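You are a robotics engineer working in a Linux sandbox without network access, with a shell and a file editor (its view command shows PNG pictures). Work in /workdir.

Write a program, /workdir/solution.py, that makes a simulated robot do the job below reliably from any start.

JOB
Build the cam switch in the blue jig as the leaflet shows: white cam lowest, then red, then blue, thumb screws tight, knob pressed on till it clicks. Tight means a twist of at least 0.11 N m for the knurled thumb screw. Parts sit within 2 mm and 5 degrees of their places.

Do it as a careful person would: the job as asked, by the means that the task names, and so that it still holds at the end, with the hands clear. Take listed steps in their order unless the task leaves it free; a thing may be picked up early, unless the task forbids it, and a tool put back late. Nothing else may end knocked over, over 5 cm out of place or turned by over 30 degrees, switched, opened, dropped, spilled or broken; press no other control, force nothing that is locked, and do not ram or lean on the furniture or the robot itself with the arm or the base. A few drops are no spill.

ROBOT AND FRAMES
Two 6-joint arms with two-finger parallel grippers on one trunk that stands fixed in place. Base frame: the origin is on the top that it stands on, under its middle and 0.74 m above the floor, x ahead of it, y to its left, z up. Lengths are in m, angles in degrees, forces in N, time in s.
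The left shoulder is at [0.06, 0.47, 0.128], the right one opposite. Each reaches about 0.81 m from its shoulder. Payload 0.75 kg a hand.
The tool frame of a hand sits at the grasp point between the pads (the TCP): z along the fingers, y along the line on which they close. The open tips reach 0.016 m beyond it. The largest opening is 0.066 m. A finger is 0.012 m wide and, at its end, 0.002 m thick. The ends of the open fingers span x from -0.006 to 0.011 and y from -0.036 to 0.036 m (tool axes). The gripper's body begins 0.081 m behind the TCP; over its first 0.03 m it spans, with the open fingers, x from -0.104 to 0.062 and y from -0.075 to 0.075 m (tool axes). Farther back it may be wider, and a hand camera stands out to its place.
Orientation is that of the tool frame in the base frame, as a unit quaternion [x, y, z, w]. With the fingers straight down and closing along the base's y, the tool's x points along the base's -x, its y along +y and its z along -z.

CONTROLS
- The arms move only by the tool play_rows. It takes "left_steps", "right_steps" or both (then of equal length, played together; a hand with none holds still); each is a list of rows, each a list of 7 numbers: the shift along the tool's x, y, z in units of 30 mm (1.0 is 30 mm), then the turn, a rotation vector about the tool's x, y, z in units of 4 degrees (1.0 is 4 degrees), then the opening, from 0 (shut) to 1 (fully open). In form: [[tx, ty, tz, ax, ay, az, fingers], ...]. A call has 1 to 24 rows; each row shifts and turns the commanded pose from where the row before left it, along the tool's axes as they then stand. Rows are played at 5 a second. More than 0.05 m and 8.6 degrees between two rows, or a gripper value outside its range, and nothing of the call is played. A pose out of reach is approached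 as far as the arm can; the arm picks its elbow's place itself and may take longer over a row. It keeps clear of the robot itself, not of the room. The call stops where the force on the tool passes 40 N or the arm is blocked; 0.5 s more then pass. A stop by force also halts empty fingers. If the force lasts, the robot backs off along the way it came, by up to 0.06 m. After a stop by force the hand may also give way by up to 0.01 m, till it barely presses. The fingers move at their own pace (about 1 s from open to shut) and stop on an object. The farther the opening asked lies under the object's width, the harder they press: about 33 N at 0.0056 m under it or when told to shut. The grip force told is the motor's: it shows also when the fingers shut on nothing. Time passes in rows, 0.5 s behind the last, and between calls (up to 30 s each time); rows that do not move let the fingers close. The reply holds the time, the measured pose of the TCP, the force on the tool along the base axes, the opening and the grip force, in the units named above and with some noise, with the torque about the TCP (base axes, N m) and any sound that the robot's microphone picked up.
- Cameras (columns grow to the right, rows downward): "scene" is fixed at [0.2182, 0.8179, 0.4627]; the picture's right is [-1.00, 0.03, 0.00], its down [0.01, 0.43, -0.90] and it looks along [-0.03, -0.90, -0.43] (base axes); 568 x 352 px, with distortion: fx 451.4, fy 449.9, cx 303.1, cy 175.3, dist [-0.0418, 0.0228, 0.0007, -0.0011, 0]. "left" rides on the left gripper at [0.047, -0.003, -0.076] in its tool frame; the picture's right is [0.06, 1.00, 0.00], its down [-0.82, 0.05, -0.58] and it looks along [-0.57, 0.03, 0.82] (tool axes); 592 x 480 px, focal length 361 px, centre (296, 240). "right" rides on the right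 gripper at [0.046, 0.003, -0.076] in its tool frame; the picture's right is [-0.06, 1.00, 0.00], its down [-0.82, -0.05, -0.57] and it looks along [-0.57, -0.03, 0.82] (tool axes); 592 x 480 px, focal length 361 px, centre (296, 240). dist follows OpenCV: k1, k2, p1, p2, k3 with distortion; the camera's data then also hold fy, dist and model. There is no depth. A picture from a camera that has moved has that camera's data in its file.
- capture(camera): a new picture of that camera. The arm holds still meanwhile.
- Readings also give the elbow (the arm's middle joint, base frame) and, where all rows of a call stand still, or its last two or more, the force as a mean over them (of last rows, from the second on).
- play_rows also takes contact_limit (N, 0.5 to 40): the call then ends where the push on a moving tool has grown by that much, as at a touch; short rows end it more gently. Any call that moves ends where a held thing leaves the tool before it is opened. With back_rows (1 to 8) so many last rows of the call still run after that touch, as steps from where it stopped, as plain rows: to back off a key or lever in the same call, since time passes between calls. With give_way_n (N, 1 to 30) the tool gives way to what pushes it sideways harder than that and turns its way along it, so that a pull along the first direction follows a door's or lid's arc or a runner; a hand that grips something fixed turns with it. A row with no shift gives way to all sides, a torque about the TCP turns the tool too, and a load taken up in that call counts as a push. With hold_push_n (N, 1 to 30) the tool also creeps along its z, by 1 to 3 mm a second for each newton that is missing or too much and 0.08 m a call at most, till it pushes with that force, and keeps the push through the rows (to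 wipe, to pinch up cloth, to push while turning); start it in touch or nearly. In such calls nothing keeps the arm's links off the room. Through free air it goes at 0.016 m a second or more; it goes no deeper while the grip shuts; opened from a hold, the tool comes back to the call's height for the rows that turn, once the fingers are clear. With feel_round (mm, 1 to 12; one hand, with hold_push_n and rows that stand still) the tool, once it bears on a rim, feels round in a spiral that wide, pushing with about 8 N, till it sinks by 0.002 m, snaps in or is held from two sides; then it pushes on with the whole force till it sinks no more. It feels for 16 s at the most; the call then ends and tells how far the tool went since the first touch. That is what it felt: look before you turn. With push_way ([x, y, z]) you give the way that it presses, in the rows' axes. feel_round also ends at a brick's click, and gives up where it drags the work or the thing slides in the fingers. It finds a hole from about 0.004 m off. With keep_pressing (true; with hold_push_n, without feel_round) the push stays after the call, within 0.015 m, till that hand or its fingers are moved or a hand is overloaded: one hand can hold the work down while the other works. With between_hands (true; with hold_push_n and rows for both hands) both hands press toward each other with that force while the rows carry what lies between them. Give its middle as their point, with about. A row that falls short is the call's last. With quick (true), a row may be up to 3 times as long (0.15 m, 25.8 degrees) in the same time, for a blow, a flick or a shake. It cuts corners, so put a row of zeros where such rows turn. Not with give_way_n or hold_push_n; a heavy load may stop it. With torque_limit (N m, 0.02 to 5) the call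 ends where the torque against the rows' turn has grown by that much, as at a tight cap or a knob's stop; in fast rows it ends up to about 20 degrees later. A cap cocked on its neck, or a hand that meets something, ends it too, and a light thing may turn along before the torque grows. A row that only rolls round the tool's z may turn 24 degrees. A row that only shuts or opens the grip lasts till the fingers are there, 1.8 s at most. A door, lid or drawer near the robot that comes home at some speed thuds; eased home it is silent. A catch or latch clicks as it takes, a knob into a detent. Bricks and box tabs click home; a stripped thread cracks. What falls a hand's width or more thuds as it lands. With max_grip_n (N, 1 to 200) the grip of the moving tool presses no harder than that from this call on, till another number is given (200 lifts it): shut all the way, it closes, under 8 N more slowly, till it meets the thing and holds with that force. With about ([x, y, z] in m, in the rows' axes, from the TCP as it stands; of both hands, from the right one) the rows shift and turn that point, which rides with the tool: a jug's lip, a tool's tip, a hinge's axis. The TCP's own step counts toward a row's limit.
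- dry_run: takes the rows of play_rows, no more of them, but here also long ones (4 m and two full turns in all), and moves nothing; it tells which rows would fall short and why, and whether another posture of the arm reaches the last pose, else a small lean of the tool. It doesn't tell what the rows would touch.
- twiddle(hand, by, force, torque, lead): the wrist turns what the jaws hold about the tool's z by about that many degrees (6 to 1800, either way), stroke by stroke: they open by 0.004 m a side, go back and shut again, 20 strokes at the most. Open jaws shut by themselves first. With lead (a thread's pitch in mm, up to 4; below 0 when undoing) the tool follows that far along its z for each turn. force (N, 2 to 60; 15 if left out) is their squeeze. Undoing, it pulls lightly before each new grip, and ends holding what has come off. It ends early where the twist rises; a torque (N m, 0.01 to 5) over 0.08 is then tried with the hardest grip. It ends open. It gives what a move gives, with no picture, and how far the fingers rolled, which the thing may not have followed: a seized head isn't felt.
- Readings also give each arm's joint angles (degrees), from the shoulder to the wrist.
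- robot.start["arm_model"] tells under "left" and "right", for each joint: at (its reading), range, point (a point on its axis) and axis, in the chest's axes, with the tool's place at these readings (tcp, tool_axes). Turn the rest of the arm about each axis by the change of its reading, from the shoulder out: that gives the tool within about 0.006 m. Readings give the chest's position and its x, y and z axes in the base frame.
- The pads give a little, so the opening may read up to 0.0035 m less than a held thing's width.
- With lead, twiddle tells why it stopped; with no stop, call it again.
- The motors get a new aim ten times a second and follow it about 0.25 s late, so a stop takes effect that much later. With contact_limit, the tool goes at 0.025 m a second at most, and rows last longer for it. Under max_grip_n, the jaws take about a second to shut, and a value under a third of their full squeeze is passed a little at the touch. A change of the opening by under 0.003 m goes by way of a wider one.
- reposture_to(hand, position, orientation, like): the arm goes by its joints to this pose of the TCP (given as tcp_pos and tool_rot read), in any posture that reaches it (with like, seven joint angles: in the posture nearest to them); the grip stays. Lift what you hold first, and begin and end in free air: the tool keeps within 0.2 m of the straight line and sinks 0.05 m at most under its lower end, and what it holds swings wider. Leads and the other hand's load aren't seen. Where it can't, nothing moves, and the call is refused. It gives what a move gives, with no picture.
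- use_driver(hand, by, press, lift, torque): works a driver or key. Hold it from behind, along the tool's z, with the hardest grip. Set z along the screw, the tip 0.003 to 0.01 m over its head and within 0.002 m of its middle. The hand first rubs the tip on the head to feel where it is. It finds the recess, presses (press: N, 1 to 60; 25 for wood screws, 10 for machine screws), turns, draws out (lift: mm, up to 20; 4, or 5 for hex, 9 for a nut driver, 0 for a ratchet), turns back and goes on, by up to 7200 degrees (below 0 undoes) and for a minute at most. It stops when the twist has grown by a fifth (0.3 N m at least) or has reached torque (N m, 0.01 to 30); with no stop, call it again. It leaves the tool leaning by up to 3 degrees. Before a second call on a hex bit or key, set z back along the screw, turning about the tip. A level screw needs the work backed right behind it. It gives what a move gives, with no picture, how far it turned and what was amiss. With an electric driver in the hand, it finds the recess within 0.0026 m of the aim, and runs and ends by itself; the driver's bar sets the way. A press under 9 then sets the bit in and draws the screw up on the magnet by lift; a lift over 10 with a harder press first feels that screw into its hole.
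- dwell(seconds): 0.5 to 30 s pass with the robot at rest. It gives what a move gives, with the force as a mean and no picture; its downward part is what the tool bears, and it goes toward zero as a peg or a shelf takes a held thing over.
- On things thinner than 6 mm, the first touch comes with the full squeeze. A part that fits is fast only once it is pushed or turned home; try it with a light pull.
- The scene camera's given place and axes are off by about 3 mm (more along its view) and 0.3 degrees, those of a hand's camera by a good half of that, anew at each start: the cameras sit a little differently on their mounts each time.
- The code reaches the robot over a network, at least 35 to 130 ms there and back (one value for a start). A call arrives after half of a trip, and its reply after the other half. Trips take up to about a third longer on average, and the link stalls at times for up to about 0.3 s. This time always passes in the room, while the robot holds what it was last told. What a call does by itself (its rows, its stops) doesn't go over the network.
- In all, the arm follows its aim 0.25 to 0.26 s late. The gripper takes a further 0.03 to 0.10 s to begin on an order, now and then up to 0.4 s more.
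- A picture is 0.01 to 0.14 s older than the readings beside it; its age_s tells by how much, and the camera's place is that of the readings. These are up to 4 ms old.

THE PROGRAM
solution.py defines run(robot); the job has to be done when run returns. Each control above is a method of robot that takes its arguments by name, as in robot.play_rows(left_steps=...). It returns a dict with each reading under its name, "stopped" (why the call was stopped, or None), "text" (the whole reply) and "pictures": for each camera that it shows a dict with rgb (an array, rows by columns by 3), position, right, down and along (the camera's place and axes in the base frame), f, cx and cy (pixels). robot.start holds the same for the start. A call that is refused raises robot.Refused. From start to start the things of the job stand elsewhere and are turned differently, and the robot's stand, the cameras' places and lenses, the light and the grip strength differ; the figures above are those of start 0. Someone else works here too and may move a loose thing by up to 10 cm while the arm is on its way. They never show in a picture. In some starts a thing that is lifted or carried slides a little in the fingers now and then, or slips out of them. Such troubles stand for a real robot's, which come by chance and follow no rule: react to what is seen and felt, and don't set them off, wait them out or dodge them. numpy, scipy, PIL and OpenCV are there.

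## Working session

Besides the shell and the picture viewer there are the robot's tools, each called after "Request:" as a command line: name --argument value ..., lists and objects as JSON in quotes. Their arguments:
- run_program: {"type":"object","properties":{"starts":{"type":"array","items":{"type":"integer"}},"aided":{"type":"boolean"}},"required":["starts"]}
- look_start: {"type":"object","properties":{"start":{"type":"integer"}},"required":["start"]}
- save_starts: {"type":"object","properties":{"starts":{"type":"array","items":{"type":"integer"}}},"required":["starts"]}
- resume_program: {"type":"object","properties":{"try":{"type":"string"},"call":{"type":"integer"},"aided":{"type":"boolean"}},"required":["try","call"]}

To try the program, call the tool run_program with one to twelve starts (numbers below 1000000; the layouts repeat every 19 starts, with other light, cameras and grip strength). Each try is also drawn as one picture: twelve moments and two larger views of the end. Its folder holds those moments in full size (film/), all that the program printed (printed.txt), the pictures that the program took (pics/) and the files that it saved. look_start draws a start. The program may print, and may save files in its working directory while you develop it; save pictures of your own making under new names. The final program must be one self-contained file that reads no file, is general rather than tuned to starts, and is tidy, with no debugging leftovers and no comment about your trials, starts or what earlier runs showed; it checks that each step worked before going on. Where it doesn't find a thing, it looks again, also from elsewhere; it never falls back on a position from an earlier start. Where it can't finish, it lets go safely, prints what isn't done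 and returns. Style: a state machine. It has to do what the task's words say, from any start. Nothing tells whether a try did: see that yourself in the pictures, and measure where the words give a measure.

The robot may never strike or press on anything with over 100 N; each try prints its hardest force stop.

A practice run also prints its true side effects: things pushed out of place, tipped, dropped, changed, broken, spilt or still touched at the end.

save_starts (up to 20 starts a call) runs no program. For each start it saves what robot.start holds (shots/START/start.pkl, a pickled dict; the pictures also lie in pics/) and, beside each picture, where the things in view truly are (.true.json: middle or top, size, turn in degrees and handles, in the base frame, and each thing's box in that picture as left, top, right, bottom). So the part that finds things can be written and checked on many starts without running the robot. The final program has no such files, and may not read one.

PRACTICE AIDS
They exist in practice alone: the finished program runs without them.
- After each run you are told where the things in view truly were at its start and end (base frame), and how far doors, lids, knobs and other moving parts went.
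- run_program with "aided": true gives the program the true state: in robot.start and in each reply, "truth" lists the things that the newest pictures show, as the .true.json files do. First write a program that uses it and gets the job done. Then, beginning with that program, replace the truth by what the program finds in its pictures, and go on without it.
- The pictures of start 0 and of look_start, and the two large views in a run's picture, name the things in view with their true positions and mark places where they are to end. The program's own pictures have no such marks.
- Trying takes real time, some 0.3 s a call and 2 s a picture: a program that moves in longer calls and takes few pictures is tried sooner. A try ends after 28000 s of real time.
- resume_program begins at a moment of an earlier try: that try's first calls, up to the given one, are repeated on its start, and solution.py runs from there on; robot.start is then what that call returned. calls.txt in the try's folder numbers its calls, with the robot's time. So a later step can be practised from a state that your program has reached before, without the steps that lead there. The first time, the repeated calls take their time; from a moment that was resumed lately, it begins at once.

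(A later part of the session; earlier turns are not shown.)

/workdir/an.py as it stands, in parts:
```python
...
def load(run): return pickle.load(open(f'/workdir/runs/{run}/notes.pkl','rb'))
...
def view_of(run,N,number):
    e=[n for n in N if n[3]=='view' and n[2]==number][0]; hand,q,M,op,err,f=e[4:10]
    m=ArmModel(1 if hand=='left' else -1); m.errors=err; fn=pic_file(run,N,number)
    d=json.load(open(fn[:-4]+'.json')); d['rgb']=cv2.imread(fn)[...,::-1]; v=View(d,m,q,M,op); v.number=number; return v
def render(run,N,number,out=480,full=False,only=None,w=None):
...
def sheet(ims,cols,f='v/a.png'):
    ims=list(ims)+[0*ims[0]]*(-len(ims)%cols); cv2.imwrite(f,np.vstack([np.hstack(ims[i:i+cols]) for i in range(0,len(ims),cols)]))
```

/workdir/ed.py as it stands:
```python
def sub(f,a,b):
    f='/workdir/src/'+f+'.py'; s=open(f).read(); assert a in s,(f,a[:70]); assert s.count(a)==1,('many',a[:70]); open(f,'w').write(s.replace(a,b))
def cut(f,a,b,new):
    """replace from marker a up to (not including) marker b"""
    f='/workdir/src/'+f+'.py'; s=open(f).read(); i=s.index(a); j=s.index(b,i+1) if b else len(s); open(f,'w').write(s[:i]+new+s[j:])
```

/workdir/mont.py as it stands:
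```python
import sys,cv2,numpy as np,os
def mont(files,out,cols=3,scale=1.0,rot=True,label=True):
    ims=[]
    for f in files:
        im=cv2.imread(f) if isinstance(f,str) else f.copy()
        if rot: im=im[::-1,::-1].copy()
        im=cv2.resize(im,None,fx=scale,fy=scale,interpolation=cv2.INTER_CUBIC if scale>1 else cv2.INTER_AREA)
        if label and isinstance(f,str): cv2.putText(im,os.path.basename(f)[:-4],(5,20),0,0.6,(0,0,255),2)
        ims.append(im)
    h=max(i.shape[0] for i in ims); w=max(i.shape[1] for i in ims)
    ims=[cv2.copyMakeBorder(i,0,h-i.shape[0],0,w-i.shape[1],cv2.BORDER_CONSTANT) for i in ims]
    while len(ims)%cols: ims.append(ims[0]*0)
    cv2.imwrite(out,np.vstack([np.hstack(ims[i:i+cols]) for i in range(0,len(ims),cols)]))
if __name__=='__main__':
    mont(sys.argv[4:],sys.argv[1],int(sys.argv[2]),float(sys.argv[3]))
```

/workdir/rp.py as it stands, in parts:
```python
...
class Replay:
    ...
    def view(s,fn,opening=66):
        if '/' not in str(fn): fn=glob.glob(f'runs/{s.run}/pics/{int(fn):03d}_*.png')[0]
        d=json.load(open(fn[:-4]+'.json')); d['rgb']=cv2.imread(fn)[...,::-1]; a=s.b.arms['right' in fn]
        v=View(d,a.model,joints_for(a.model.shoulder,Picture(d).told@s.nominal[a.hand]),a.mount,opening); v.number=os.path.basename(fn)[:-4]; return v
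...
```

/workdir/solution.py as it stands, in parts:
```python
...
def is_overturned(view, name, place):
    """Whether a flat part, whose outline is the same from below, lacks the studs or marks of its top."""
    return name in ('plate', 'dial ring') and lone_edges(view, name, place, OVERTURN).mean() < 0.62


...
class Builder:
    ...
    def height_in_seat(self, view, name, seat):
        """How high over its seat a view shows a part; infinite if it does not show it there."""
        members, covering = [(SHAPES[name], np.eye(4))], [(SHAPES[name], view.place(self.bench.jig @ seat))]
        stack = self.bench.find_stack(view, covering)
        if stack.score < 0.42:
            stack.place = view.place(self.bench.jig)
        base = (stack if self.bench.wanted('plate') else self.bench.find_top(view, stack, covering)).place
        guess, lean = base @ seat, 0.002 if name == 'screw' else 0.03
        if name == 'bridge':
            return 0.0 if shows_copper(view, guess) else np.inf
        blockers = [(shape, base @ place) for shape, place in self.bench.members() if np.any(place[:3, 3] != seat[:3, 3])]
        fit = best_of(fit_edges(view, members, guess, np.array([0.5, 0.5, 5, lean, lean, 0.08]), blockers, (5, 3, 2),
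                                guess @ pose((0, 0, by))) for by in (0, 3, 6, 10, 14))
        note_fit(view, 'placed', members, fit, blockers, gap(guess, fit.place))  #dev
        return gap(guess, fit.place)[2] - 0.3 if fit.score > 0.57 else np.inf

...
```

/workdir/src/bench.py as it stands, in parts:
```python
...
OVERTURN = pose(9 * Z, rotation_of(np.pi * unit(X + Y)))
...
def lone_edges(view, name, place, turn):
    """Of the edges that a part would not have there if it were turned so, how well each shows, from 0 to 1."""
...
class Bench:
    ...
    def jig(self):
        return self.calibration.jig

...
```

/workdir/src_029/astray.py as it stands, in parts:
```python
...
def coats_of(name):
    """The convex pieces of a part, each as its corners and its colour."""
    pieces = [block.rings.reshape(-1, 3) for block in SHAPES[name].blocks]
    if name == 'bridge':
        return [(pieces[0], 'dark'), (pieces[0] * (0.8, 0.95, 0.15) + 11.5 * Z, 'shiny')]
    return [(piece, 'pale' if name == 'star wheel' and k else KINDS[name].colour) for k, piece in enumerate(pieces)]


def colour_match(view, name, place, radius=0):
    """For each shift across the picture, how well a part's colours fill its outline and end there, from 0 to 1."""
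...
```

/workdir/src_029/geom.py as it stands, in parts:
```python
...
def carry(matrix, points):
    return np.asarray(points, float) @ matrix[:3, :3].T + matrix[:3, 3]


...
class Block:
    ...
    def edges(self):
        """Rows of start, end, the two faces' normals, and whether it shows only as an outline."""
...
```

```bash
cd /workdir && export OMP_NUM_THREADS=1 && for s in 13 14 15 16 18 3; do echo == $s; python an.py 033_start$s 0-0 | grep -vE "survey|calibrate|^$|^ |lift" | cut -c1-170; done
```

```text
== 13
[0 choose t67 c50] cost 44.8 left plate at [242. 366.] tilt 35 w58.000000000000114 o66.0
[0 approach t67 c51] #54placed 0.83/446[ 4.9  0.3  0.5  0.1 -0.2  0. ]
[0 grasp t100 c54] #56placed 0.79/446[ 0.2 -0.2 -0.2 -0.1  0.   0.1] s0.9@20 s0.9@20 sink17.5>17.6F2 grip 57.1 26.7 [-0.3  1.  -0.1  0.1 -0.1  0.2]
[0 set_down t110 c59] sink52.3>51.5F4 sink45.3>44.1F2 sink40.3>39.2F3 sink36.3>37.3F8
[0 choose t128 c72]
[0 seek t128 c72] agreed plate 20.0 [[ -0.9   0.   -0.5 309.6]
[0 choose t148 c82] cost 11.1 left plate at [310. 343.] tilt 115 w58.00000000000011 o66.0
[0 approach t148 c83] #86placed 0.65/199[-1.3  0.6  0.1  0.4  0.3  0.1]
[0 grasp t168 c86] #88placed 0.63/136[ 0.8 -1.7 -0.3  0.1 -0.2  0.1] s1.6@9 s0.1 s0.1@9 sink42.7>41.6F5 grip 57.3 26.5 [ 0.8 -1.1  1.3  0.2 -0.3  0.2]
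[0 set_down t178 c92] sink33.4>33.6F4 sink26.4>25.4F3 sink21.4>21.1F3 sink17.4>18.3F8
[0 choose t193 c104]
[0 seek t193 c104]
[0 choose t200 c108] FLIPPED 2 cost 102.0 left plate at [306. 337.] tilt 0 w58 o66.0
[0 approach t200 c110]
[0 choose t207 c113] cost 43.2 left plate at [307. 338.] tilt 138 w58.00000000000009 o66.0
[0 approach t207 c114] #117placed 0.72/231[-0.5 -0.2  1.7  0.1  1.5  0.5]
[0 grasp t214 c117] #119placed 0.84/186[ 0.1 -0.  -0.9 -0.   0.7 -0. ] s0.8@7 s0.8@7 sink16.2>16.3F4 grip 57.3 27.4 [-0.3  1.3  0.1 -0.4  0.6  0.5]
[0 set_down t223 c122] sink51.8>51.5F4 sink44.8>45.3F3 sink39.8>39.9F2 sink35.8>35.9F3
[0 choose t243 c135]
[0 seek t243 c135]
[0 choose t250 c139] cost 104.7 left plate at [294. 316.] tilt 0 w58 o66.0
[0 approach t250 c141]
[0 grasp t256 c144] s1.6@18 s0.6 s0.6@18 sink19.4>19.9F3 grip 57.1 27.3 [ 0.8  1.1 -0.5 -0.  -0.  -0.1]
[0 bring t266 c151]
== 14
[0 choose t66 c48] cost 48.0 left dial ring at [236. 305.] tilt 35 w41.00000000000005 o53.00000000000005
[0 approach t66 c49] #53placed 0.87/206[ 1.7 -1.3  0.1 -0.3  0.   0.6]
[0 grasp t102 c53] #55placed 0.94/181[-0.2  0.   0.  -0.1  0.   0. ] s0.1@12 s0.1@12 sink17.2>16.6F3 grip 39.5 27.3 [ 0.3  0.6  0.5 -0.   0.4 -0.2]
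[0 set_down t110 c58] sink43.6>40.4F4 sink36.6>35.0F3 sink31.6>30.4F7 sink27.6>30.2F13
[0 choose t131 c71]
[0 seek t131 c71] key[ 1. -4.] agreed dial ring 14.4 [[  0.7   0.6  -0.5 311.1]
[0 choose t145 c81] cost 30.9 left dial ring at [311. 164.] tilt 105 w40.83294956736811 o52.83294956736811
[0 approach t145 c82] #85placed 0.65/214[-1.3  1.7  1.   0.1 -0.3 -0.1]
[0 grasp t161 c85] #87placed 0.65/214[ 1.7 -0.9  0.2 -0.1 -0.  -0. ] s1.5@15 s1.3 s0.6 s0.6@16 sink32.9>31.7F5 grip 38.7 27.9 [-0.4  1.2 -0.6  0.3  0.2  0.6]
[0 set_down t171 c92] sink33.6>32.4F3 sink26.6>25.1F3 sink21.6>20.9F7 sink17.6>20.7F12
[0 choose t188 c104]
[0 seek t188 c104]
[0 choose t194 c108] FLIPPED 2 cost 107.0 left dial ring at [303. 199.] tilt 0 w41 o53.0
[0 approach t194 c110]
[0 choose t198 c113] cost 51.1 left dial ring at [303. 198.] tilt 145 w40.80839084593402 o52.80839084593402
[0 approach t198 c114] #117placed 0.79/139[-0.3 -0.3 -0.5 -0.1 -0.4 -0. ]
[0 grasp t206 c117] #119placed 0.86/114[ 0.1 -0.1  0.1  0.  -0.  -0. ] s0.4@13 s0.4@13 sink17.6>17.7F4 grip 39.2 27.7 [ 0.  -0.9  0.1 -0.1 -0.1 -0.2]
[0 set_down t214 c122] sink43.5>43.9F4 sink36.5>36.1F4 sink31.5>30.8F4 sink27.5>29.9F6
[0 choose t235 c135]
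[0 seek t235 c135] key[ 1. -4.] agreed dial ring 13.9 [[ -0.3  -0.9   0.4 303.8]
[0 choose t249 c145] cost 22.3 left dial ring at [304. 189.] tilt 65 w40.99999999999998 o52.99999999999998
[0 approach t249 c146] #149placed 0.63/214[-1.2  0.3 -0.5 -0.7  0.   0.2]
[0 grasp t263 c149] #151placed 0.64/81[-0.7  0.7 -0.3  0.5 -0.2  0. ] s1.1@11 s0.8 s0.8@12 sink33.6>34.6F5 grip 38.9 27.9 [ 1.   0.  -0.8  0.2 -0.2  0. ]
[0 set_down t272 c155] sink34.2>33.3F3 sink27.2>27.0F4 sink22.2>22.4F4 sink18.2>20.0F8
[0 choose t290 c167]
[0 seek t290 c167]
[0 choose t296 c171] cost 109.2 left dial ring at [307. 163.] tilt 0 w41 o53.0
[0 approach t296 c173]
[0 grasp t300 c176] s2.3@14 s1.4 s0.6 s0.6@14 sink19.5>20.9F2 sink18.2>20.4F5 grip 38.6 27.4 [-0.3  1.8 -0.9 -0.6 -0.5 -0.1]
[0 bring t312 c185]
== 15
[0 choose t77 c57] cost 44.5 right plate at [  43. -274.] tilt 35 w58.0 o66.0
[0 approach t77 c58] #61placed 0.76/447[-3.   1.2 -0.7  0.1  0.   0. ]
[0 grasp t111 c61] #63placed 0.75/447[-0.   0.  -0.3 -0.1 -0.   0.1] s1.9@9 s0.9 s0.9@9 sink16.2>17.9F5 sink14.4>14.8F4 grip 57.4 27.5 [-2.6  1.6  1.4  0.2  0.  -0.5]
[0 set_down t123 c68] sink52.5>52.2F4 sink45.5>44.7F2 sink40.5>39.4F5 sink36.5>38.0F14
[0 choose t141 c80]
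[0 seek t141 c80] key[10. -7.] agreed plate 26.0 [[   0.9   -0.5   -0.1  282.3]
[0 choose t158 c90] cost 53.4 right plate at [ 282. -292.] tilt 35 w58.00000000000013 o66.0
[0 approach t158 c91] #95placed 0.62/446[ 1.1  0.3 -0.8  0.2 -0.2  0. ]
[0 grasp t182 c95] #97placed 0.58/446[ 0.3 -0.2 -0.5 -0.1 -0.   0. ] s0.7@9 s0.7@9 sink21.8>22.2F5 grip 57.2 27.8 [-1.5  2.  -0.2 -0.1 -0.2 -0. ]
[0 set_down t191 c100] sink53.1>51.5F3 sink46.1>43.9F3 sink41.1>39.6F3 sink37.1>39.3F12
[0 choose t209 c112]
[0 seek t209 c112]
[0 choose t215 c116] FLIPPED 2 cost 109.3 right plate at [ 292. -307.] tilt 8 w58 o66.0
[0 approach t215 c118]
[0 grasp t219 c121] s1.6@16 s0.8 s0.8@16 sink19.6>21.7F4 sink17.6>19.0F4 grip 57.2 27.8 [ 1.5 -0.5  0.7  0.  -0.2 -0.1]
[0 bring t228 c129]
== 16
[0 choose t66 c48] cost 46.8 left dial ring at [179. 320.] tilt 35 w41.000000000000064 o53.000000000000064
[0 approach t66 c49] #53placed 0.87/209[ 2.7 -2.   0.4 -0.5  0.1  0.1]
[0 grasp t103 c53] #55placed 0.92/181[-0.2  0.3 -0.1 -0.1  0.  -0. ] s1.1@11 s1.1@11 sink17.3>18.1F4 grip 39.8 33.1 [ 1.4 -1.5 -0.7 -0.5 -0.1  0.3]
[0 set_down t111 c58] sink44.8>43.4F4 sink37.8>36.8F4 sink32.8>32.3F4 sink28.8>31.4F14
[0 choose t130 c70]
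[0 seek t130 c70] agreed dial ring 15.0 [[ -0.    0.9  -0.5 242.9]
[0 choose t147 c80] cost 12.5 left dial ring at [243. 271.] tilt 115 w40.96834639915494 o52.96834639915494
[0 approach t147 c81] #84placed 0.62/93[-1.5 -0.3  0.6 -0.1  0.4 -0. ]
[0 grasp t160 c84] #86placed 0.68/81[-1.6 -0.3  0.6  0.1 -0.   0. ] s1.0@10 s1.0@10 sink35.3>35.0F4 grip 38.7 32.7 [-0.3 -0.6 -0.1 -0.3 -0.1 -0.5]
[0 set_down t169 c89] sink32.5>32.0F4 sink25.5>25.2F4 sink20.5>21.3F10 sink16.5>18.7F16
[0 choose t186 c104]
[0 seek t186 c104]
[0 choose t193 c108] FLIPPED 2 cost 100.8 left dial ring at [201. 300.] tilt 0 w41 o53.0
[0 approach t193 c110]
[0 grasp t197 c113] s0.5@13 s0.5@13 sink19.3>19.8F-0 grip 38.5 32.8 [-1.   0.1 -0.5  0.2  0.2 -0.1]
[0 bring t204 c119]
== 18
[0 choose t62 c48] cost 47.1 left plate at [281. 268.] tilt 35 w57.99999999999999 o66.0
[0 approach t62 c49] #52placed 0.84/446[ 2.5  1.1  0.4  0.  -0.1 -0.1]
[0 grasp t95 c52] #54placed 0.80/446[-0.1 -0.2  0.1 -0.1 -0.   0. ] s2.9@18 s0.2 s0.2@16 sink17.6>15.8F5 grip 57.4 23.7 [ 0.1 -0.9  1.6 -1.2 -0.3 -0.3]
[0 set_down t104 c58] sink50.9>48.9F2 sink43.9>41.5F2 sink38.9>39.0F7 sink34.9>38.9F12
[0 choose t122 c71]
[0 seek t122 c71]
[0 choose t128 c74] FLIPPED 1 cost 108.9 left plate at [343. 218.] tilt 0 w58 o66.0
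[0 approach t128 c76]
[0 choose t135 c79] cost 51.9 left plate at [343. 218.] tilt 145 w58.00011223235974 o66.0
[0 approach t135 c80] #84placed 0.94/190[-0.4 -0.2  1.   0.2 -0.2  0.2]
[0 grasp t148 c84] #86placed 0.95/189[-0.3  0.4  0.  -0.  -0.  -0.1] s1.4@16 s1.0 s1.0@16 sink16.6>19.0F4 sink14.2>14.8F4 grip 57.3 23.9 [-1.  -0.2 -1.7  0.1  0.2  0.1]
[0 set_down t159 c91] sink52.9>51.9F2 sink45.9>44.4F4 sink40.9>38.8F4 sink36.9>38.6F10
[0 choose t180 c104]
[0 seek t180 c104]
[0 choose t186 c108] cost 110.3 left plate at [328. 244.] tilt 0 w58 o66.0
[0 approach t186 c110]
[0 grasp t194 c113] s0.5@12 s0.5@12 sink19.2>18.2F5 grip 57.4 23.1 [ 0.1 -1.   0.9 -0.3 -0.2  0.2]
[0 bring t202 c119]
== 3
[0 choose t65 c48] cost 47.3 left plate at [237. 258.] tilt 35 w58.00000000000005 o66.0
[0 approach t65 c49] #53placed 0.82/446[ 4.6  0.1  0.3 -0.2  0.1  0.3]
[0 grasp t102 c53] #55placed 0.80/447[-0.1  0.1 -0.3  0.  -0.  -0. ] s1.3@9 s0.8 s0.8@8 sink17.1>17.4F4 grip 57.5 29.8 [ 0.2 -0.4 -0.4  0.4 -0.3 -1. ]
[0 set_down t114 c59] sink51.7>49.7F3 sink44.7>43.3F3 sink39.7>39.2F6 sink35.7>38.5F14
[0 choose t133 c72]
[0 seek t133 c72]
[0 choose t151 c82] FLIPPED 1 cost 107.7 left plate at [327. 302.] tilt 8 w58 o66.0
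[0 approach t151 c84]
[0 choose t160 c87] cost 43.0 left plate at [328. 303.] tilt 137 w58.00000000000009 o66.0
[0 approach t160 c88] #91placed 0.75/230[-0.5 -1.   0.7  0.1  1.4  0.5]
[0 grasp t168 c91] #93placed 0.79/230[ 0.3  0.2 -0.   0.1  0.2  0.1] s0.6@10 s0.6@10 sink16.6>17.4F4 grip 57.1 30.2 [-1.5 -0.1  0.5  0.1 -0.3  0.1]
[0 set_down t176 c96] sink53.1>50.5F2 sink46.1>45.7F3 sink41.1>40.2F3 sink37.1>37.4F6
[0 choose t194 c108]
[0 seek t194 c108]
[0 choose t200 c112] cost 102.6 left plate at [312. 321.] tilt 0 w58 o66.0
[0 approach t200 c114]
[0 grasp t206 c117] s0.6@17 s0.6@17 sink19.4>20.5F2 grip 57.3 29.4 [ 0.2  0.2 -1.1  0.  -0.1  0.3]
[0 bring t215 c123]
```

```bash
cd /workdir && export OMP_NUM_THREADS=1 && cat > _a.py <<'E'
from an import *
ims=[]
for s in (13,14,15,16,18,3):
    run=f'033_start{s}'; N,C=load(run)
    n=[n for n in N if n[3]=='fit' and n[4]=='held'][-1]
    a=[m for m in N if m[3]=='fit' and m[0]=='approach' and m[4]==n[6][0][0]]
    print(s,[round(float(lone_edges(view_of(run,N,m[5]),m[4],m[7],OVERTURN).mean()),2) for m in a])
    ims.append(render(run,N,n[5],out=260,only=('held',)))
sheet(ims,6)
E
python _a.py
```

```text
13 [0.23, 0.88]
14 [0.38, 0.99]
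15 [0.72]
16 [0.99]
18 [0.22, 0.91]
3 [0.17, 0.88]
```

View /workdir/v/a.png

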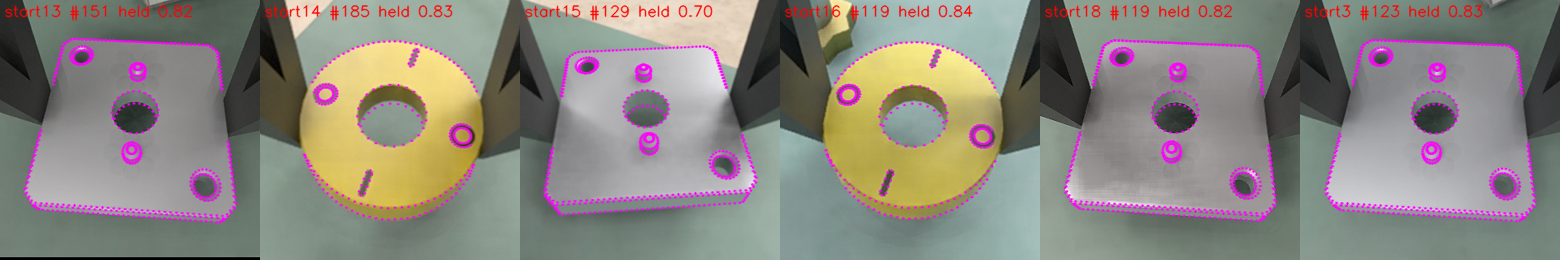

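```bash
cd /workdir && export OMP_NUM_THREADS=1 && cat > _e.py <<'E'
from ed import *
sub('bench',"    return name in ('plate', 'dial ring') and lone_edges(view, name, place, OVERTURN).mean() < 0.62\n",
"""    least = {'plate': 0.48, 'dial ring': 0.7}
    return name in least and lone_edges(view, name, place, OVERTURN).mean() < least[name]
""")
sub('job',"- 0.3 if fit.score > 0.57 else np.inf","- 0.3 if fit.score > (0.57 if self.hitches else 0.47) else np.inf")
E
python _e.py; rm -rf src_034; cp -r src src_034; python build.py final && python -c "import solution" && python -m pyflakes solution.py 2>&1 | head; grep -nE "note|#dev|traceback|pickle|open\(|LIMIT" solution.py | head; awk 'length>140' solution.py | wc -l
```

```text
2392 lines
python3.13: No module named pyflakes
1025:        """Runs through joint angles in free air, and notes how far the joints trailed."""
1505:    def note_fallen(self, name, place):
2003:                self.bench.note_fallen(name, place)
1
```

```bash
cd /workdir && awk 'length>136 {print FILENAME": "FNR": "$0}' solution.py; head -30 solution.py
```

```text
solution.py: 812:     coats = sorted(((carry(place, piece), colour) for piece, colour in coats_of(name)), key=lambda coat: -np.linalg.norm(coat[0].mean(0)))
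solution.py: 820:         seen = cv2.warpAffine(np.uint8(view.colours[colour] & view.free), np.c_[np.eye(2), radius - low], (high - low + 2 * radius).tolist())
import math
from collections import namedtuple
from functools import cached_property, lru_cache
from itertools import chain, islice, product

import cv2
import numpy as np
from scipy.spatial import ConvexHull, cKDTree
from scipy.spatial.transform import Rotation

# ---------------------------------------------------------------- poses (mm, 4 x 4)

X, Y, Z = np.eye(3)


def pose(position=(0, 0, 0), rotation=None):
    matrix = np.eye(4)
    matrix[:3, 3] = position
    if rotation is not None:
        matrix[:3, :3] = rotation
    return matrix


def rotation_of(vector):
    x, y, z = map(float, vector)
    angle = math.sqrt(x * x + y * y + z * z) + 1e-30
    cross = np.array([[0, -z, y], [z, 0, -x], [-y, x, 0]]) / angle
    return np.eye(3) + math.sin(angle) * cross + (1 - math.cos(angle)) * cross @ cross
```

```bash
cd /workdir && export OMP_NUM_THREADS=1 && cat > _e.py <<'E'
from ed import *
sub('astray',"""    coats = sorted(((carry(place, piece), colour) for piece, colour in coats_of(name)), key=lambda coat: -np.linalg.norm(coat[0].mean(0)))
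""","""    coats = [(carry(place, piece), colour) for piece, colour in coats_of(name)]
    coats.sort(key=lambda coat: -np.linalg.norm(coat[0].mean(0)))
""")
sub('astray',"""        seen = cv2.warpAffine(np.uint8(view.colours[colour] & view.free), np.c_[np.eye(2), radius - low], (high - low + 2 * radius).tolist())
""","""        seen = cv2.warpAffine(np.uint8(view.colours[colour] & view.free), np.c_[np.eye(2), radius - low],
                              (high - low + 2 * radius).tolist())
""")
sub('geom','import math\n','''"""Builds the cam switch in its jig.

The hands' cameras find each part by fitting its edges. Builder, at the end of this file, is the state machine that
takes the parts in the leaflet's order, seats and checks them, tightens the thumb screws and presses the knob on.
"""
import math
''')
E
python _e.py; rm -rf src_034; cp -r src src_034; python build.py final && python -c "import solution" && cat > _a.py <<'E'
from an import *
run='033_start14'; N,C=load(run)
n=[n for n in N if n[3]=='fit' and n[4]=='placed'][0]
print(colour_match(view_of(run,N,n[5]),'dial ring',n[7]).item())
E
python _a.py
```

```text
2399 lines
0.8860056735282027
```

Request:
run_program --starts '[48,80,82,84,88,89,90,91,92,93,94,108]'

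```text
start 48: the program ran to its end; ended at 1761 s after 1199 calls; force stops 0; side effects: none; picture: runs/034_start48/film.png
truly, at the start (base frame, m): switch foot middle [0.038, 0.14, 0.014], turned -113.0 degrees; contact deck middle [0.151, 0.158, 0.012], turned -120.0 degrees; white cam middle [0.071, -0.041, 0.013], turned -39.0 degrees; contact bridge middle [0.205, -0.075, 0.007], turned -114.0 degrees; contact bridge middle [0.154, -0.101, 0.007], turned -110.0 degrees; contact deck middle [0.135, 0.293, 0.012], turned -85.0 degrees; red cam middle [0.16, -0.162, 0.013], turned -143.0 degrees; contact bridge middle [0.119, -0.047, 0.007], turned -56.0 degrees; contact bridge middle [0.032, -0.086, 0.007], turned -85.0 degrees; contact deck middle [0.269, 0.119, 0.012], turned -70.0 degrees; blue cam middle [0.022, -0.187, 0.013], turned -53.0 degrees; contact bridge middle [0.078, -0.236, 0.007], turned -81.0 degrees; contact bridge middle [0.103, -0.152, 0.007], turned -66.0 degrees; detent housing middle [0.037, 0.28, 0.01], turned -102.0 degrees; star wheel middle [-0.014, -0.267, 0.02], turned -67.0 degrees; front plate middle [0.343, 0.31, 0.007], turned -90.0 degrees
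truly, at the end (base frame, m): switch foot middle [0.19, 0.02, 0.03], turned -90.0 degrees; contact deck middle [0.191, 0.02, 0.064], turned -90.0 degrees; contact bridge middle [0.205, -0.075, 0.007], turned -114.0 degrees; contact bridge middle [0.154, -0.101, 0.007], turned -110.0 degrees; contact deck middle [0.191, 0.02, 0.046], turned -90.0 degrees; red cam middle [0.16, -0.162, 0.013], turned -143.0 degrees; contact deck middle [0.269, 0.119, 0.012], turned -70.0 degrees; blue cam middle [0.022, -0.187, 0.013], turned -53.0 degrees; contact bridge middle [0.078, -0.236, 0.007], turned -81.0 degrees; contact bridge middle [0.103, -0.152, 0.007], turned -66.0 degrees; detent housing middle [0.037, 0.28, 0.01], turned -102.0 degrees; star wheel middle [-0.014, -0.267, 0.02], turned -67.0 degrees; front plate middle [0.343, 0.31, 0.007], turned -90.0 degrees; dial ring middle [0.202, -0.274, 0.005], turned -83.0 degrees; knurled thumb screw middle [0.251, -0.121, 0.054], turned -90.0 degrees; knurled thumb screw middle [0.252, -0.169, 0.054], turned -90.0 degrees
Not done: bridge, bridge, red cam, deck, bridge, bridge, blue cam, housing, star wheel, plate, screw, screw, dial ring, knob

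start 80: the program ran to its end; ended at 1300 s after 833 calls; force stops 0; side effects: none; picture: runs/034_start80/film.png
truly, at the start (base frame, m): switch foot middle [0.259, -0.061, 0.014], turned 117.0 degrees; contact deck middle [0.227, -0.171, 0.012], turned 113.0 degrees; white cam middle [0.151, 0.054, 0.013], turned 108.0 degrees; contact bridge middle [0.264, 0.101, 0.007], turned 62.0 degrees; contact bridge middle [0.159, 0.11, 0.007], turned 103.0 degrees; contact deck middle [0.146, -0.315, 0.012], turned 63.0 degrees; red cam middle [0.277, 0.171, 0.013], turned 90.0 degrees; contact bridge middle [0.216, 0.102, 0.007], turned 86.0 degrees; contact bridge middle [0.044, 0.063, 0.007], turned 82.0 degrees; contact deck middle [0.014, -0.142, 0.012], turned 99.0 degrees; blue cam middle [0.223, 0.256, 0.013], turned -169.0 degrees; contact bridge middle [0.188, 0.143, 0.007], turned 112.0 degrees; contact bridge middle [0.12, 0.239, 0.007], turned 70.0 degrees; detent housing middle [0.237, -0.302, 0.01], turned 102.0 degrees; star wheel middle [0.271, 0.29, 0.02], turned 87.0 degrees; front plate middle [-0.056, -0.243, 0.007], turned 78.0 degrees
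truly, at the end (base frame, m): switch foot middle [0.11, -0.02, 0.03], turned 90.0 degrees; contact deck middle [0.227, -0.171, 0.012], turned 113.0 degrees; contact bridge middle [0.264, 0.101, 0.007], turned 62.0 degrees; contact deck middle [0.146, -0.315, 0.012], turned 63.0 degrees; red cam middle [0.277, 0.171, 0.013], turned 90.0 degrees; contact bridge middle [0.216, 0.102, 0.007], turned 86.0 degrees; contact bridge middle [0.044, 0.063, 0.007], turned 82.0 degrees; contact deck middle [0.014, -0.142, 0.012], turned 99.0 degrees; blue cam middle [0.223, 0.256, 0.013], turned -169.0 degrees; contact bridge middle [0.188, 0.143, 0.007], turned 112.0 degrees; contact bridge middle [0.12, 0.239, 0.007], turned 70.0 degrees; detent housing middle [0.237, -0.302, 0.01], turned 102.0 degrees; star wheel middle [0.271, 0.29, 0.02], turned 87.0 degrees; dial ring middle [0.134, 0.296, 0.005], turned 119.0 degrees; knurled thumb screw middle [0.049, 0.121, 0.054], turned 90.0 degrees; knurled thumb screw middle [0.049, 0.169, 0.054], turned 90.0 degrees
Not done: deck, bridge, bridge, white cam, deck, bridge, bridge, red cam, deck, bridge, bridge, blue cam, housing, star wheel, plate, screw, screw, dial ring, knob

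start 82: the program ran to its end; ended at 1359 s after 1141 calls; force stops 0; side effects: none; picture: runs/034_start82/film.png
truly, at the start (base frame, m): switch foot middle [0.287, -0.039, 0.014], turned 91.0 degrees; contact deck middle [0.236, -0.149, 0.012], turned 82.0 degrees; white cam middle [0.173, -0.042, 0.013], turned 123.0 degrees; contact bridge middle [0.189, 0.067, 0.007], turned 102.0 degrees; contact bridge middle [0.17, 0.113, 0.007], turned 57.0 degrees; contact deck middle [0.171, -0.234, 0.012], turned 87.0 degrees; red cam middle [0.173, 0.022, 0.013], turned 85.0 degrees; contact bridge middle [0.285, 0.108, 0.007], turned 78.0 degrees; contact bridge middle [0.259, 0.031, 0.007], turned 70.0 degrees; contact deck middle [-0.002, -0.169, 0.012], turned 67.0 degrees; blue cam middle [0.154, 0.181, 0.013], turned 133.0 degrees; contact bridge middle [0.233, 0.129, 0.007], turned 86.0 degrees; contact bridge middle [0.058, 0.246, 0.007], turned 90.0 degrees; detent housing middle [0.278, -0.247, 0.01], turned 60.0 degrees; star wheel middle [0.317, 0.271, 0.02], turned 127.0 degrees; front plate middle [0.041, -0.296, 0.007], turned 51.0 degrees
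truly, at the end (base frame, m): switch foot middle [0.11, -0.02, 0.03], turned 90.0 degrees; contact deck middle [0.111, -0.02, 0.081], turned 89.0 degrees; contact deck middle [0.11, -0.021, 0.045], turned 90.0 degrees; contact deck middle [0.111, -0.02, 0.063], turned 90.0 degrees; detent housing middle [0.111, -0.02, 0.097], turned 90.0 degrees; front plate middle [0.111, -0.02, 0.109], turned 90.0 degrees; dial ring middle [0.111, -0.02, 0.115], turned 90.0 degrees; knurled thumb screw middle [0.131, -0.041, 0.076], turned 17.0 degrees; knurled thumb screw middle [0.089, 0.001, 0.076], turned 75.0 degrees; bar knob middle [0.111, -0.02, 0.134], turned -90.0 degrees

start 84: the program ran to its end; ended at 1302 s after 1115 calls; force stops 0; side effects: none; picture: runs/034_start84/film.png
truly, at the start (base frame, m): switch foot middle [0.258, -0.082, 0.014], turned 123.0 degrees; contact deck middle [0.14, -0.159, 0.012], turned 93.0 degrees; white cam middle [0.31, 0.051, 0.013], turned 104.0 degrees; contact bridge middle [0.093, 0.075, 0.007], turned 106.0 degrees; contact bridge middle [0.199, 0.088, 0.007], turned 112.0 degrees; contact deck middle [0.073, -0.302, 0.012], turned 88.0 degrees; red cam middle [0.309, 0.142, 0.013], turned 67.0 degrees; contact bridge middle [0.165, 0.12, 0.007], turned 101.0 degrees; contact bridge middle [0.249, 0.062, 0.007], turned 117.0 degrees; contact deck middle [0.017, -0.139, 0.012], turned 102.0 degrees; blue cam middle [0.299, 0.229, 0.013], turned 126.0 degrees; contact bridge middle [0.149, 0.181, 0.007], turned 117.0 degrees; contact bridge middle [0.213, 0.139, 0.007], turned 114.0 degrees; detent housing middle [0.285, -0.28, 0.01], turned 106.0 degrees; star wheel middle [0.317, 0.294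, 0.02], turned 129.0 degrees; front plate middle [-0.022, -0.282, 0.007], turned 82.0 degrees
truly, at the end (base frame, m): switch foot middle [0.11, -0.02, 0.03], turned 90.0 degrees; contact deck middle [0.11, -0.02, 0.063], turned 90.0 degrees; contact deck middle [0.11, -0.02, 0.045], turned 90.0 degrees; contact deck middle [0.11, -0.019, 0.081], turned 89.0 degrees; detent housing middle [0.11, -0.019, 0.097], turned 90.0 degrees; front plate middle [0.11, -0.019, 0.109], turned 90.0 degrees; dial ring middle [0.111, -0.019, 0.115], turned 90.0 degrees; knurled thumb screw middle [0.131, -0.041, 0.076], turned 25.0 degrees; knurled thumb screw middle [0.089, 0.001, 0.076], turned 74.0 degrees; bar knob middle [0.111, -0.019, 0.134], turned -91.0 degrees

start 88: the program ran to its end; ended at 1389 s after 1164 calls; force stops 0; side effects: none; picture: runs/034_start88/film.png
truly, at the start (base frame, m): switch foot middle [0.001, 0.162, 0.014], turned -79.0 degrees; contact deck middle [0.145, 0.166, 0.012], turned -96.0 degrees; white cam middle [0.012, -0.105, 0.013], turned -63.0 degrees; contact bridge middle [0.128, -0.008, 0.007], turned -115.0 degrees; contact bridge middle [0.255, -0.017, 0.007], turned -87.0 degrees; contact deck middle [0.175, 0.3, 0.012], turned -51.0 degrees; red cam middle [0.131, -0.131, 0.013], turned -91.0 degrees; contact bridge middle [0.106, -0.076, 0.007], turned -87.0 degrees; contact bridge middle [0.176, -0.128, 0.007], turned -78.0 degrees; contact deck middle [0.271, 0.073, 0.012], turned -72.0 degrees; blue cam middle [0.078, -0.161, 0.013], turned -47.0 degrees; contact bridge middle [0.146, -0.27, 0.007], turned -87.0 degrees; contact bridge middle [0.146, -0.192, 0.007], turned -64.0 degrees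; detent housing middle [0.016, 0.272, 0.01], turned -76.0 degrees; star wheel middle [-0.006, -0.282, 0.02], turned -72.0 degrees; front plate middle [0.27, 0.317, 0.007], turned -115.0 degrees
truly, at the end (base frame, m): switch foot middle [0.19, 0.02, 0.03], turned -91.0 degrees; contact deck middle [0.19, 0.02, 0.063], turned -90.0 degrees; contact deck middle [0.19, 0.02, 0.045], turned -90.0 degrees; contact deck middle [0.189, 0.02, 0.081], turned 90.0 degrees; detent housing middle [0.189, 0.02, 0.097], turned -90.0 degrees; star wheel middle [0.189, 0.021, 0.11], turned -91.0 degrees; front plate middle [0.189, 0.02, 0.109], turned 89.0 degrees; dial ring middle [0.189, 0.02, 0.115], turned 89.0 degrees; knurled thumb screw middle [0.169, 0.041, 0.076], turned -131.0 degrees; knurled thumb screw middle [0.211, -0.001, 0.076], turned -98.0 degrees; bar knob middle [0.189, 0.021, 0.134], turned -91.0 degrees; leaflet middle [0.447, 0.158, 0.133], turned -86.0 degrees

start 89: the program ran to its end; ended at 879 s after 628 calls; force stops 0; side effects: none; picture: runs/034_start89/film.png
truly, at the start (base frame, m): switch foot middle [0.066, 0.11, 0.014], turned -77.0 degrees; contact deck middle [0.04, 0.208, 0.012], turned -93.0 degrees; white cam middle [0.136, 0.076, 0.013], turned -93.0 degrees; contact bridge middle [-0.015, 0.084, 0.007], turned -90.0 degrees; contact bridge middle [0.213, -0.003, 0.007], turned -77.0 degrees; contact deck middle [0.142, 0.357, 0.012], turned -104.0 degrees; red cam middle [0.037, -0.095, 0.013], turned -103.0 degrees; contact bridge middle [0.162, -0.004, 0.007], turned -70.0 degrees; contact bridge middle [0.095, -0.022, 0.007], turned -76.0 degrees; contact deck middle [0.225, 0.191, 0.012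], turned -105.0 degrees; blue cam middle [0.11, -0.075, 0.013], turned 12.0 degrees; contact bridge middle [0.159, -0.047, 0.007], turned -80.0 degrees; contact bridge middle [0.099, -0.169, 0.007], turned -98.0 degrees; detent housing middle [-0.001, 0.337, 0.01], turned -101.0 degrees; star wheel middle [0.022, -0.22, 0.02], turned -42.0 degrees; front plate middle [0.239, 0.374, 0.007], turned -116.0 degrees
truly, at the end (base frame, m): switch foot middle [0.19, 0.07, 0.03], turned -90.0 degrees; contact deck middle [0.19, 0.069, 0.046], turned -90.0 degrees; contact bridge middle [0.213, -0.003, 0.007], turned -77.0 degrees; contact deck middle [0.19, 0.07, 0.082], turned 90.0 degrees; contact deck middle [0.19, 0.069, 0.064], turned -90.0 degrees; blue cam middle [0.11, -0.075, 0.013], turned 12.0 degrees; detent housing middle [-0.001, 0.337, 0.01], turned -101.0 degrees; star wheel middle [0.022, -0.22, 0.02], turned -42.0 degrees; front plate middle [0.239, 0.374, 0.007], turned -116.0 degrees; dial ring middle [0.167, -0.219, 0.005], turned -59.0 degrees; knurled thumb screw middle [0.251, -0.071, 0.054], turned -90.0 degrees; knurled thumb screw middle [0.251, -0.119, 0.054], turned -90.0 degrees; bar knob middle [0.234, -0.178, 0.014], turned -77.0 degrees; leaflet middle [0.425, 0.059, 0.133], turned -97.0 degrees
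Not done: bridge, blue cam, housing, star wheel, plate, screw, screw, dial ring, knob

start 90: the program ran to its end; ended at 1402 s after 1279 calls; force stops 0; side effects: none; picture: runs/034_start90/film.png
truly, at the start (base frame, m): switch foot middle [0.209, -0.057, 0.014], turned 95.0 degrees; contact deck middle [0.158, -0.182, 0.012], turned 59.0 degrees; white cam middle [0.326, 0.026, 0.013], turned 120.0 degrees; contact bridge middle [0.21, 0.101, 0.007], turned 109.0 degrees; contact bridge middle [0.268, 0.018, 0.007], turned 120.0 degrees; contact deck middle [0.117, -0.307, 0.012], turned 95.0 degrees; red cam middle [0.163, 0.052, 0.013], turned 60.0 degrees; contact bridge middle [0.218, 0.032, 0.007], turned 82.0 degrees; contact bridge middle [0.072, 0.07, 0.007], turned 110.0 degrees; contact deck middle [0.04, -0.146, 0.012], turned 124.0 degrees; blue cam middle [0.217, 0.236, 0.013], turned 131.0 degrees; contact bridge middle [0.151, 0.094, 0.007], turned 87.0 degrees; contact bridge middle [0.121, 0.183, 0.007], turned 105.0 degrees; detent housing middle [0.274, -0.161, 0.01], turned 57.0 degrees; star wheel middle [0.162, 0.353, 0.02], turned 83.0 degrees; front plate middle [0.031, -0.286, 0.007], turned 68.0 degrees
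truly, at the end (base frame, m): switch foot middle [0.11, -0.02, 0.03], turned 90.0 degrees; contact deck middle [0.111, -0.02, 0.063], turned 90.0 degrees; contact deck middle [0.11, -0.02, 0.045], turned 90.0 degrees; contact deck middle [0.111, -0.02, 0.081], turned 90.0 degrees; detent housing middle [0.111, -0.02, 0.097], turned 90.0 degrees; front plate middle [0.111, -0.02, 0.109], turned 90.0 degrees; dial ring middle [0.111, -0.019, 0.115], turned 90.0 degrees; knurled thumb screw middle [0.131, -0.041, 0.076], turned -3.0 degrees; knurled thumb screw middle [0.089, 0.001, 0.076], turned 90.0 degrees; bar knob middle [0.111, -0.02, 0.134], turned -91.0 degrees

start 91: the program ran to its end; ended at 1368 s after 1132 calls; force stops 0; side effects: none; picture: runs/034_start91/film.png
truly, at the start (base frame, m): switch foot middle [0.3, -0.042, 0.014], turned 101.0 degrees; contact deck middle [0.193, -0.154, 0.012], turned 82.0 degrees; white cam middle [0.228, -0.038, 0.013], turned 120.0 degrees; contact bridge middle [0.226, 0.006, 0.007], turned 73.0 degrees; contact bridge middle [0.127, 0.097, 0.007], turned 103.0 degrees; contact deck middle [0.148, -0.241, 0.012], turned 104.0 degrees; red cam middle [0.275, 0.133, 0.013], turned 94.0 degrees; contact bridge middle [0.11, 0.215, 0.007], turned 93.0 degrees; contact bridge middle [0.273, 0.059, 0.007], turned 86.0 degrees; contact deck middle [0.052, -0.144, 0.012], turned 110.0 degrees; blue cam middle [0.215, 0.254, 0.013], turned 171.0 degrees; contact bridge middle [0.194, 0.207, 0.007], turned 86.0 degrees; contact bridge middle [0.179, 0.15, 0.007], turned 58.0 degrees; detent housing middle [0.282, -0.183, 0.01], turned 70.0 degrees; star wheel middle [0.301, 0.274, 0.02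], turned 129.0 degrees; front plate middle [0.045, -0.276, 0.007], turned 111.0 degrees
truly, at the end (base frame, m): switch foot middle [0.11, -0.02, 0.03], turned 90.0 degrees; contact deck middle [0.111, -0.02, 0.081], turned 90.0 degrees; contact deck middle [0.11, -0.02, 0.045], turned 90.0 degrees; contact deck middle [0.111, -0.02, 0.063], turned 90.0 degrees; detent housing middle [0.111, -0.02, 0.097], turned 90.0 degrees; front plate middle [0.111, -0.019, 0.109], turned 90.0 degrees; dial ring middle [0.111, -0.019, 0.115], turned 90.0 degrees; knurled thumb screw middle [0.131, -0.041, 0.076], turned 60.0 degrees; knurled thumb screw middle [0.089, 0.001, 0.076], turned 79.0 degrees; bar knob middle [0.111, -0.02, 0.134], turned -90.0 degrees

start 92: the program ran to its end; ended at 1609 s after 1411 calls; force stops 0; side effects: none; picture: runs/034_start92/film.png
truly, at the start (base frame, m): switch foot middle [0.282, -0.117, 0.014], turned 128.0 degrees; contact deck middle [0.173, -0.125, 0.012], turned 76.0 degrees; white cam middle [0.253, 0.092, 0.013], turned 97.0 degrees; contact bridge middle [0.297, 0.046, 0.007], turned 68.0 degrees; contact bridge middle [0.187, 0.064, 0.007], turned 60.0 degrees; contact deck middle [0.133, -0.295, 0.012], turned 85.0 degrees; red cam middle [0.304, 0.118, 0.013], turned 91.0 degrees; contact bridge middle [0.222, 0.145, 0.007], turned 63.0 degrees; contact bridge middle [0.14, 0.182, 0.007], turned 80.0 degrees; contact deck middle [0.033, -0.21, 0.012], turned 94.0 degrees; blue cam middle [0.317, 0.212, 0.013], turned 165.0 degrees; contact bridge middle [0.218, 0.216, 0.007], turned 66.0 degrees; contact bridge middle [0.069, 0.21, 0.007], turned 86.0 degrees; detent housing middle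 [0.284, -0.266, 0.01], turned 96.0 degrees; star wheel middle [0.26, 0.305, 0.02], turned 81.0 degrees; front plate middle [0.043, -0.302, 0.007], turned 56.0 degrees
truly, at the end (base frame, m): switch foot middle [0.11, -0.02, 0.03], turned 90.0 degrees; contact deck middle [0.11, -0.02, 0.081], turned 90.0 degrees; contact deck middle [0.11, -0.02, 0.045], turned 90.0 degrees; contact deck middle [0.11, -0.02, 0.063], turned 90.0 degrees; detent housing middle [0.11, -0.02, 0.097], turned 90.0 degrees; front plate middle [0.111, -0.02, 0.109], turned 90.0 degrees; dial ring middle [0.111, -0.02, 0.115], turned 90.0 degrees; knurled thumb screw middle [0.131, -0.041, 0.076], turned 61.0 degrees; knurled thumb screw middle [0.089, 0.001, 0.076], turned 69.0 degrees; bar knob middle [0.111, -0.02, 0.134], turned -90.0 degrees

start 93: the program ran to its end; ended at 1328 s after 1122 calls; force stops 0; side effects: none; picture: runs/034_start93/film.png
truly, at the start (base frame, m): switch foot middle [0.224, -0.036, 0.014], turned 80.0 degrees; contact deck middle [0.157, -0.15, 0.012], turned 69.0 degrees; white cam middle [0.272, 0.092, 0.013], turned 106.0 degrees; contact bridge middle [0.269, 0.05, 0.007], turned 70.0 degrees; contact bridge middle [0.103, 0.09, 0.007], turned 49.0 degrees; contact deck middle [0.162, -0.325, 0.012], turned 135.0 degrees; red cam middle [0.179, 0.22, 0.013], turned 96.0 degrees; contact bridge middle [0.15, 0.057, 0.007], turned 85.0 degrees; contact bridge middle [0.045, 0.082, 0.007], turned 109.0 degrees; contact deck middle [0.064, -0.215, 0.012], turned 117.0 degrees; blue cam middle [0.282, 0.143, 0.013], turned 165.0 degrees; contact bridge middle [0.153, 0.09, 0.007], turned 89.0 degrees; contact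 bridge middle [0.147, 0.137, 0.007], turned 103.0 degrees; detent housing middle [0.26, -0.291, 0.01], turned 118.0 degrees; star wheel middle [0.236, 0.272, 0.02], turned 140.0 degrees; front plate middle [-0.067, -0.247, 0.007], turned 86.0 degrees
truly, at the end (base frame, m): switch foot middle [0.11, -0.02, 0.03], turned 89.0 degrees; contact deck middle [0.11, -0.019, 0.081], turned 90.0 degrees; contact deck middle [0.11, -0.02, 0.045], turned 90.0 degrees; contact deck middle [0.11, -0.02, 0.063], turned 90.0 degrees; detent housing middle [0.11, -0.019, 0.097], turned 90.0 degrees; front plate middle [0.11, -0.019, 0.109], turned 89.0 degrees; dial ring middle [0.11, -0.019, 0.115], turned 89.0 degrees; knurled thumb screw middle [0.131, -0.041, 0.076], turned 55.0 degrees; knurled thumb screw middle [0.089, 0.001, 0.076], turned 72.0 degrees; bar knob middle [0.11, -0.019, 0.134], turned -90.0 degrees

start 94: the program ran to its end; ended at 1317 s after 1276 calls; force stops 0; side effects: none; picture: runs/034_start94/film.png
truly, at the start (base frame, m): switch foot middle [0.106, 0.004, 0.014], turned -71.0 degrees; contact deck middle [0.059, 0.114, 0.012], turned -96.0 degrees; white cam middle [-0.007, -0.151, 0.013], turned -82.0 degrees; contact bridge middle [0.015, -0.07, 0.007], turned -75.0 degrees; contact bridge middle [0.12, -0.072, 0.007], turned -119.0 degrees; contact deck middle [0.154, 0.136, 0.012], turned -71.0 degrees; red cam middle [0.092, -0.196, 0.013], turned -134.0 degrees; contact bridge middle [0.142, -0.136, 0.007], turned -110.0 degrees; contact bridge middle [0.209, -0.108, 0.007], turned -65.0 degrees; contact deck middle [0.237, 0.16, 0.012], turned -88.0 degrees; blue cam middle [-0.023, -0.276, 0.013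], turned -15.0 degrees; contact bridge middle [0.033, -0.161, 0.007], turned -54.0 degrees; contact bridge middle [0.193, -0.278, 0.007], turned -80.0 degrees; detent housing middle [0.158, 0.247, 0.01], turned -90.0 degrees; star wheel middle [-0.012, -0.332, 0.02], turned -47.0 degrees; front plate middle [0.281, 0.273, 0.007], turned -117.0 degrees
truly, at the end (base frame, m): switch foot middle [0.19, -0.03, 0.03], turned -90.0 degrees; contact deck middle [0.19, -0.03, 0.063], turned -90.0 degrees; contact deck middle [0.19, -0.03, 0.045], turned -90.0 degrees; contact deck middle [0.19, -0.03, 0.081], turned -90.0 degrees; detent housing middle [0.19, -0.03, 0.097], turned -90.0 degrees; star wheel middle [0.19, -0.029, 0.11], turned -90.0 degrees; front plate middle [0.19, -0.03, 0.109], turned -90.0 degrees; dial ring middle [0.19, -0.03, 0.115], turned 91.0 degrees; knurled thumb screw middle [0.169, -0.009, 0.076], turned -128.0 degrees; knurled thumb screw middle [0.211, -0.051, 0.076], turned -113.0 degrees; bar knob middle [0.19, -0.029, 0.134], turned -90.0 degrees; leaflet middle [0.461, -0.093, 0.133], turned -107.0 degrees

start 108: the program ran to its end; ended at 1418 s after 1211 calls; force stops 0; side effects: none; picture: runs/034_start108/film.png
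truly, at the start (base frame, m): switch foot middle [0.066, 0.11, 0.014], turned -77.0 degrees; contact deck middle [0.04, 0.208, 0.012], turned -93.0 degrees; white cam middle [0.136, 0.076, 0.013], turned -93.0 degrees; contact bridge middle [-0.015, 0.084, 0.007], turned -90.0 degrees; contact bridge middle [0.213, -0.003, 0.007], turned -77.0 degrees; contact deck middle [0.142, 0.357, 0.012], turned -104.0 degrees; red cam middle [0.037, -0.095, 0.013], turned -103.0 degrees; contact bridge middle [0.162, -0.004, 0.007], turned -70.0 degrees; contact bridge middle [0.095, -0.022, 0.007], turned -76.0 degrees; contact deck middle [0.225, 0.192, 0.012], turned -105.0 degrees; blue cam middle [0.11, -0.075, 0.013], turned 12.0 degrees; contact bridge middle [0.159, -0.047, 0.007], turned -80.0 degrees; contact bridge middle [0.099, -0.168, 0.007], turned -98.0 degrees; detent housing middle [-0.002, 0.337, 0.01], turned -101.0 degrees; star wheel middle [0.023, -0.22, 0.02], turned -42.0 degrees; front plate middle [0.239, 0.374, 0.007], turned -116.0 degrees
truly, at the end (base frame, m): switch foot middle [0.19, 0.07, 0.03], turned -90.0 degrees; contact deck middle [0.19, 0.07, 0.045], turned -91.0 degrees; contact deck middle [0.19, 0.069, 0.081], turned 89.0 degrees; contact deck middle [0.19, 0.07, 0.063], turned -91.0 degrees; detent housing middle [0.19, 0.069, 0.097], turned -91.0 degrees; star wheel middle [0.19, 0.069, 0.11], turned -90.0 degrees; front plate middle [0.19, 0.069, 0.109], turned 90.0 degrees; dial ring middle [0.19, 0.069, 0.115], turned -90.0 degrees; knurled thumb screw middle [0.169, 0.091, 0.076], turned -154.0 degrees; knurled thumb screw middle [0.211, 0.049, 0.076], turned -134.0 degrees; bar knob middle [0.19, 0.069, 0.134],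 turned -91.0 degrees; leaflet middle [0.425, 0.06, 0.133], turned -97.0 degrees
```

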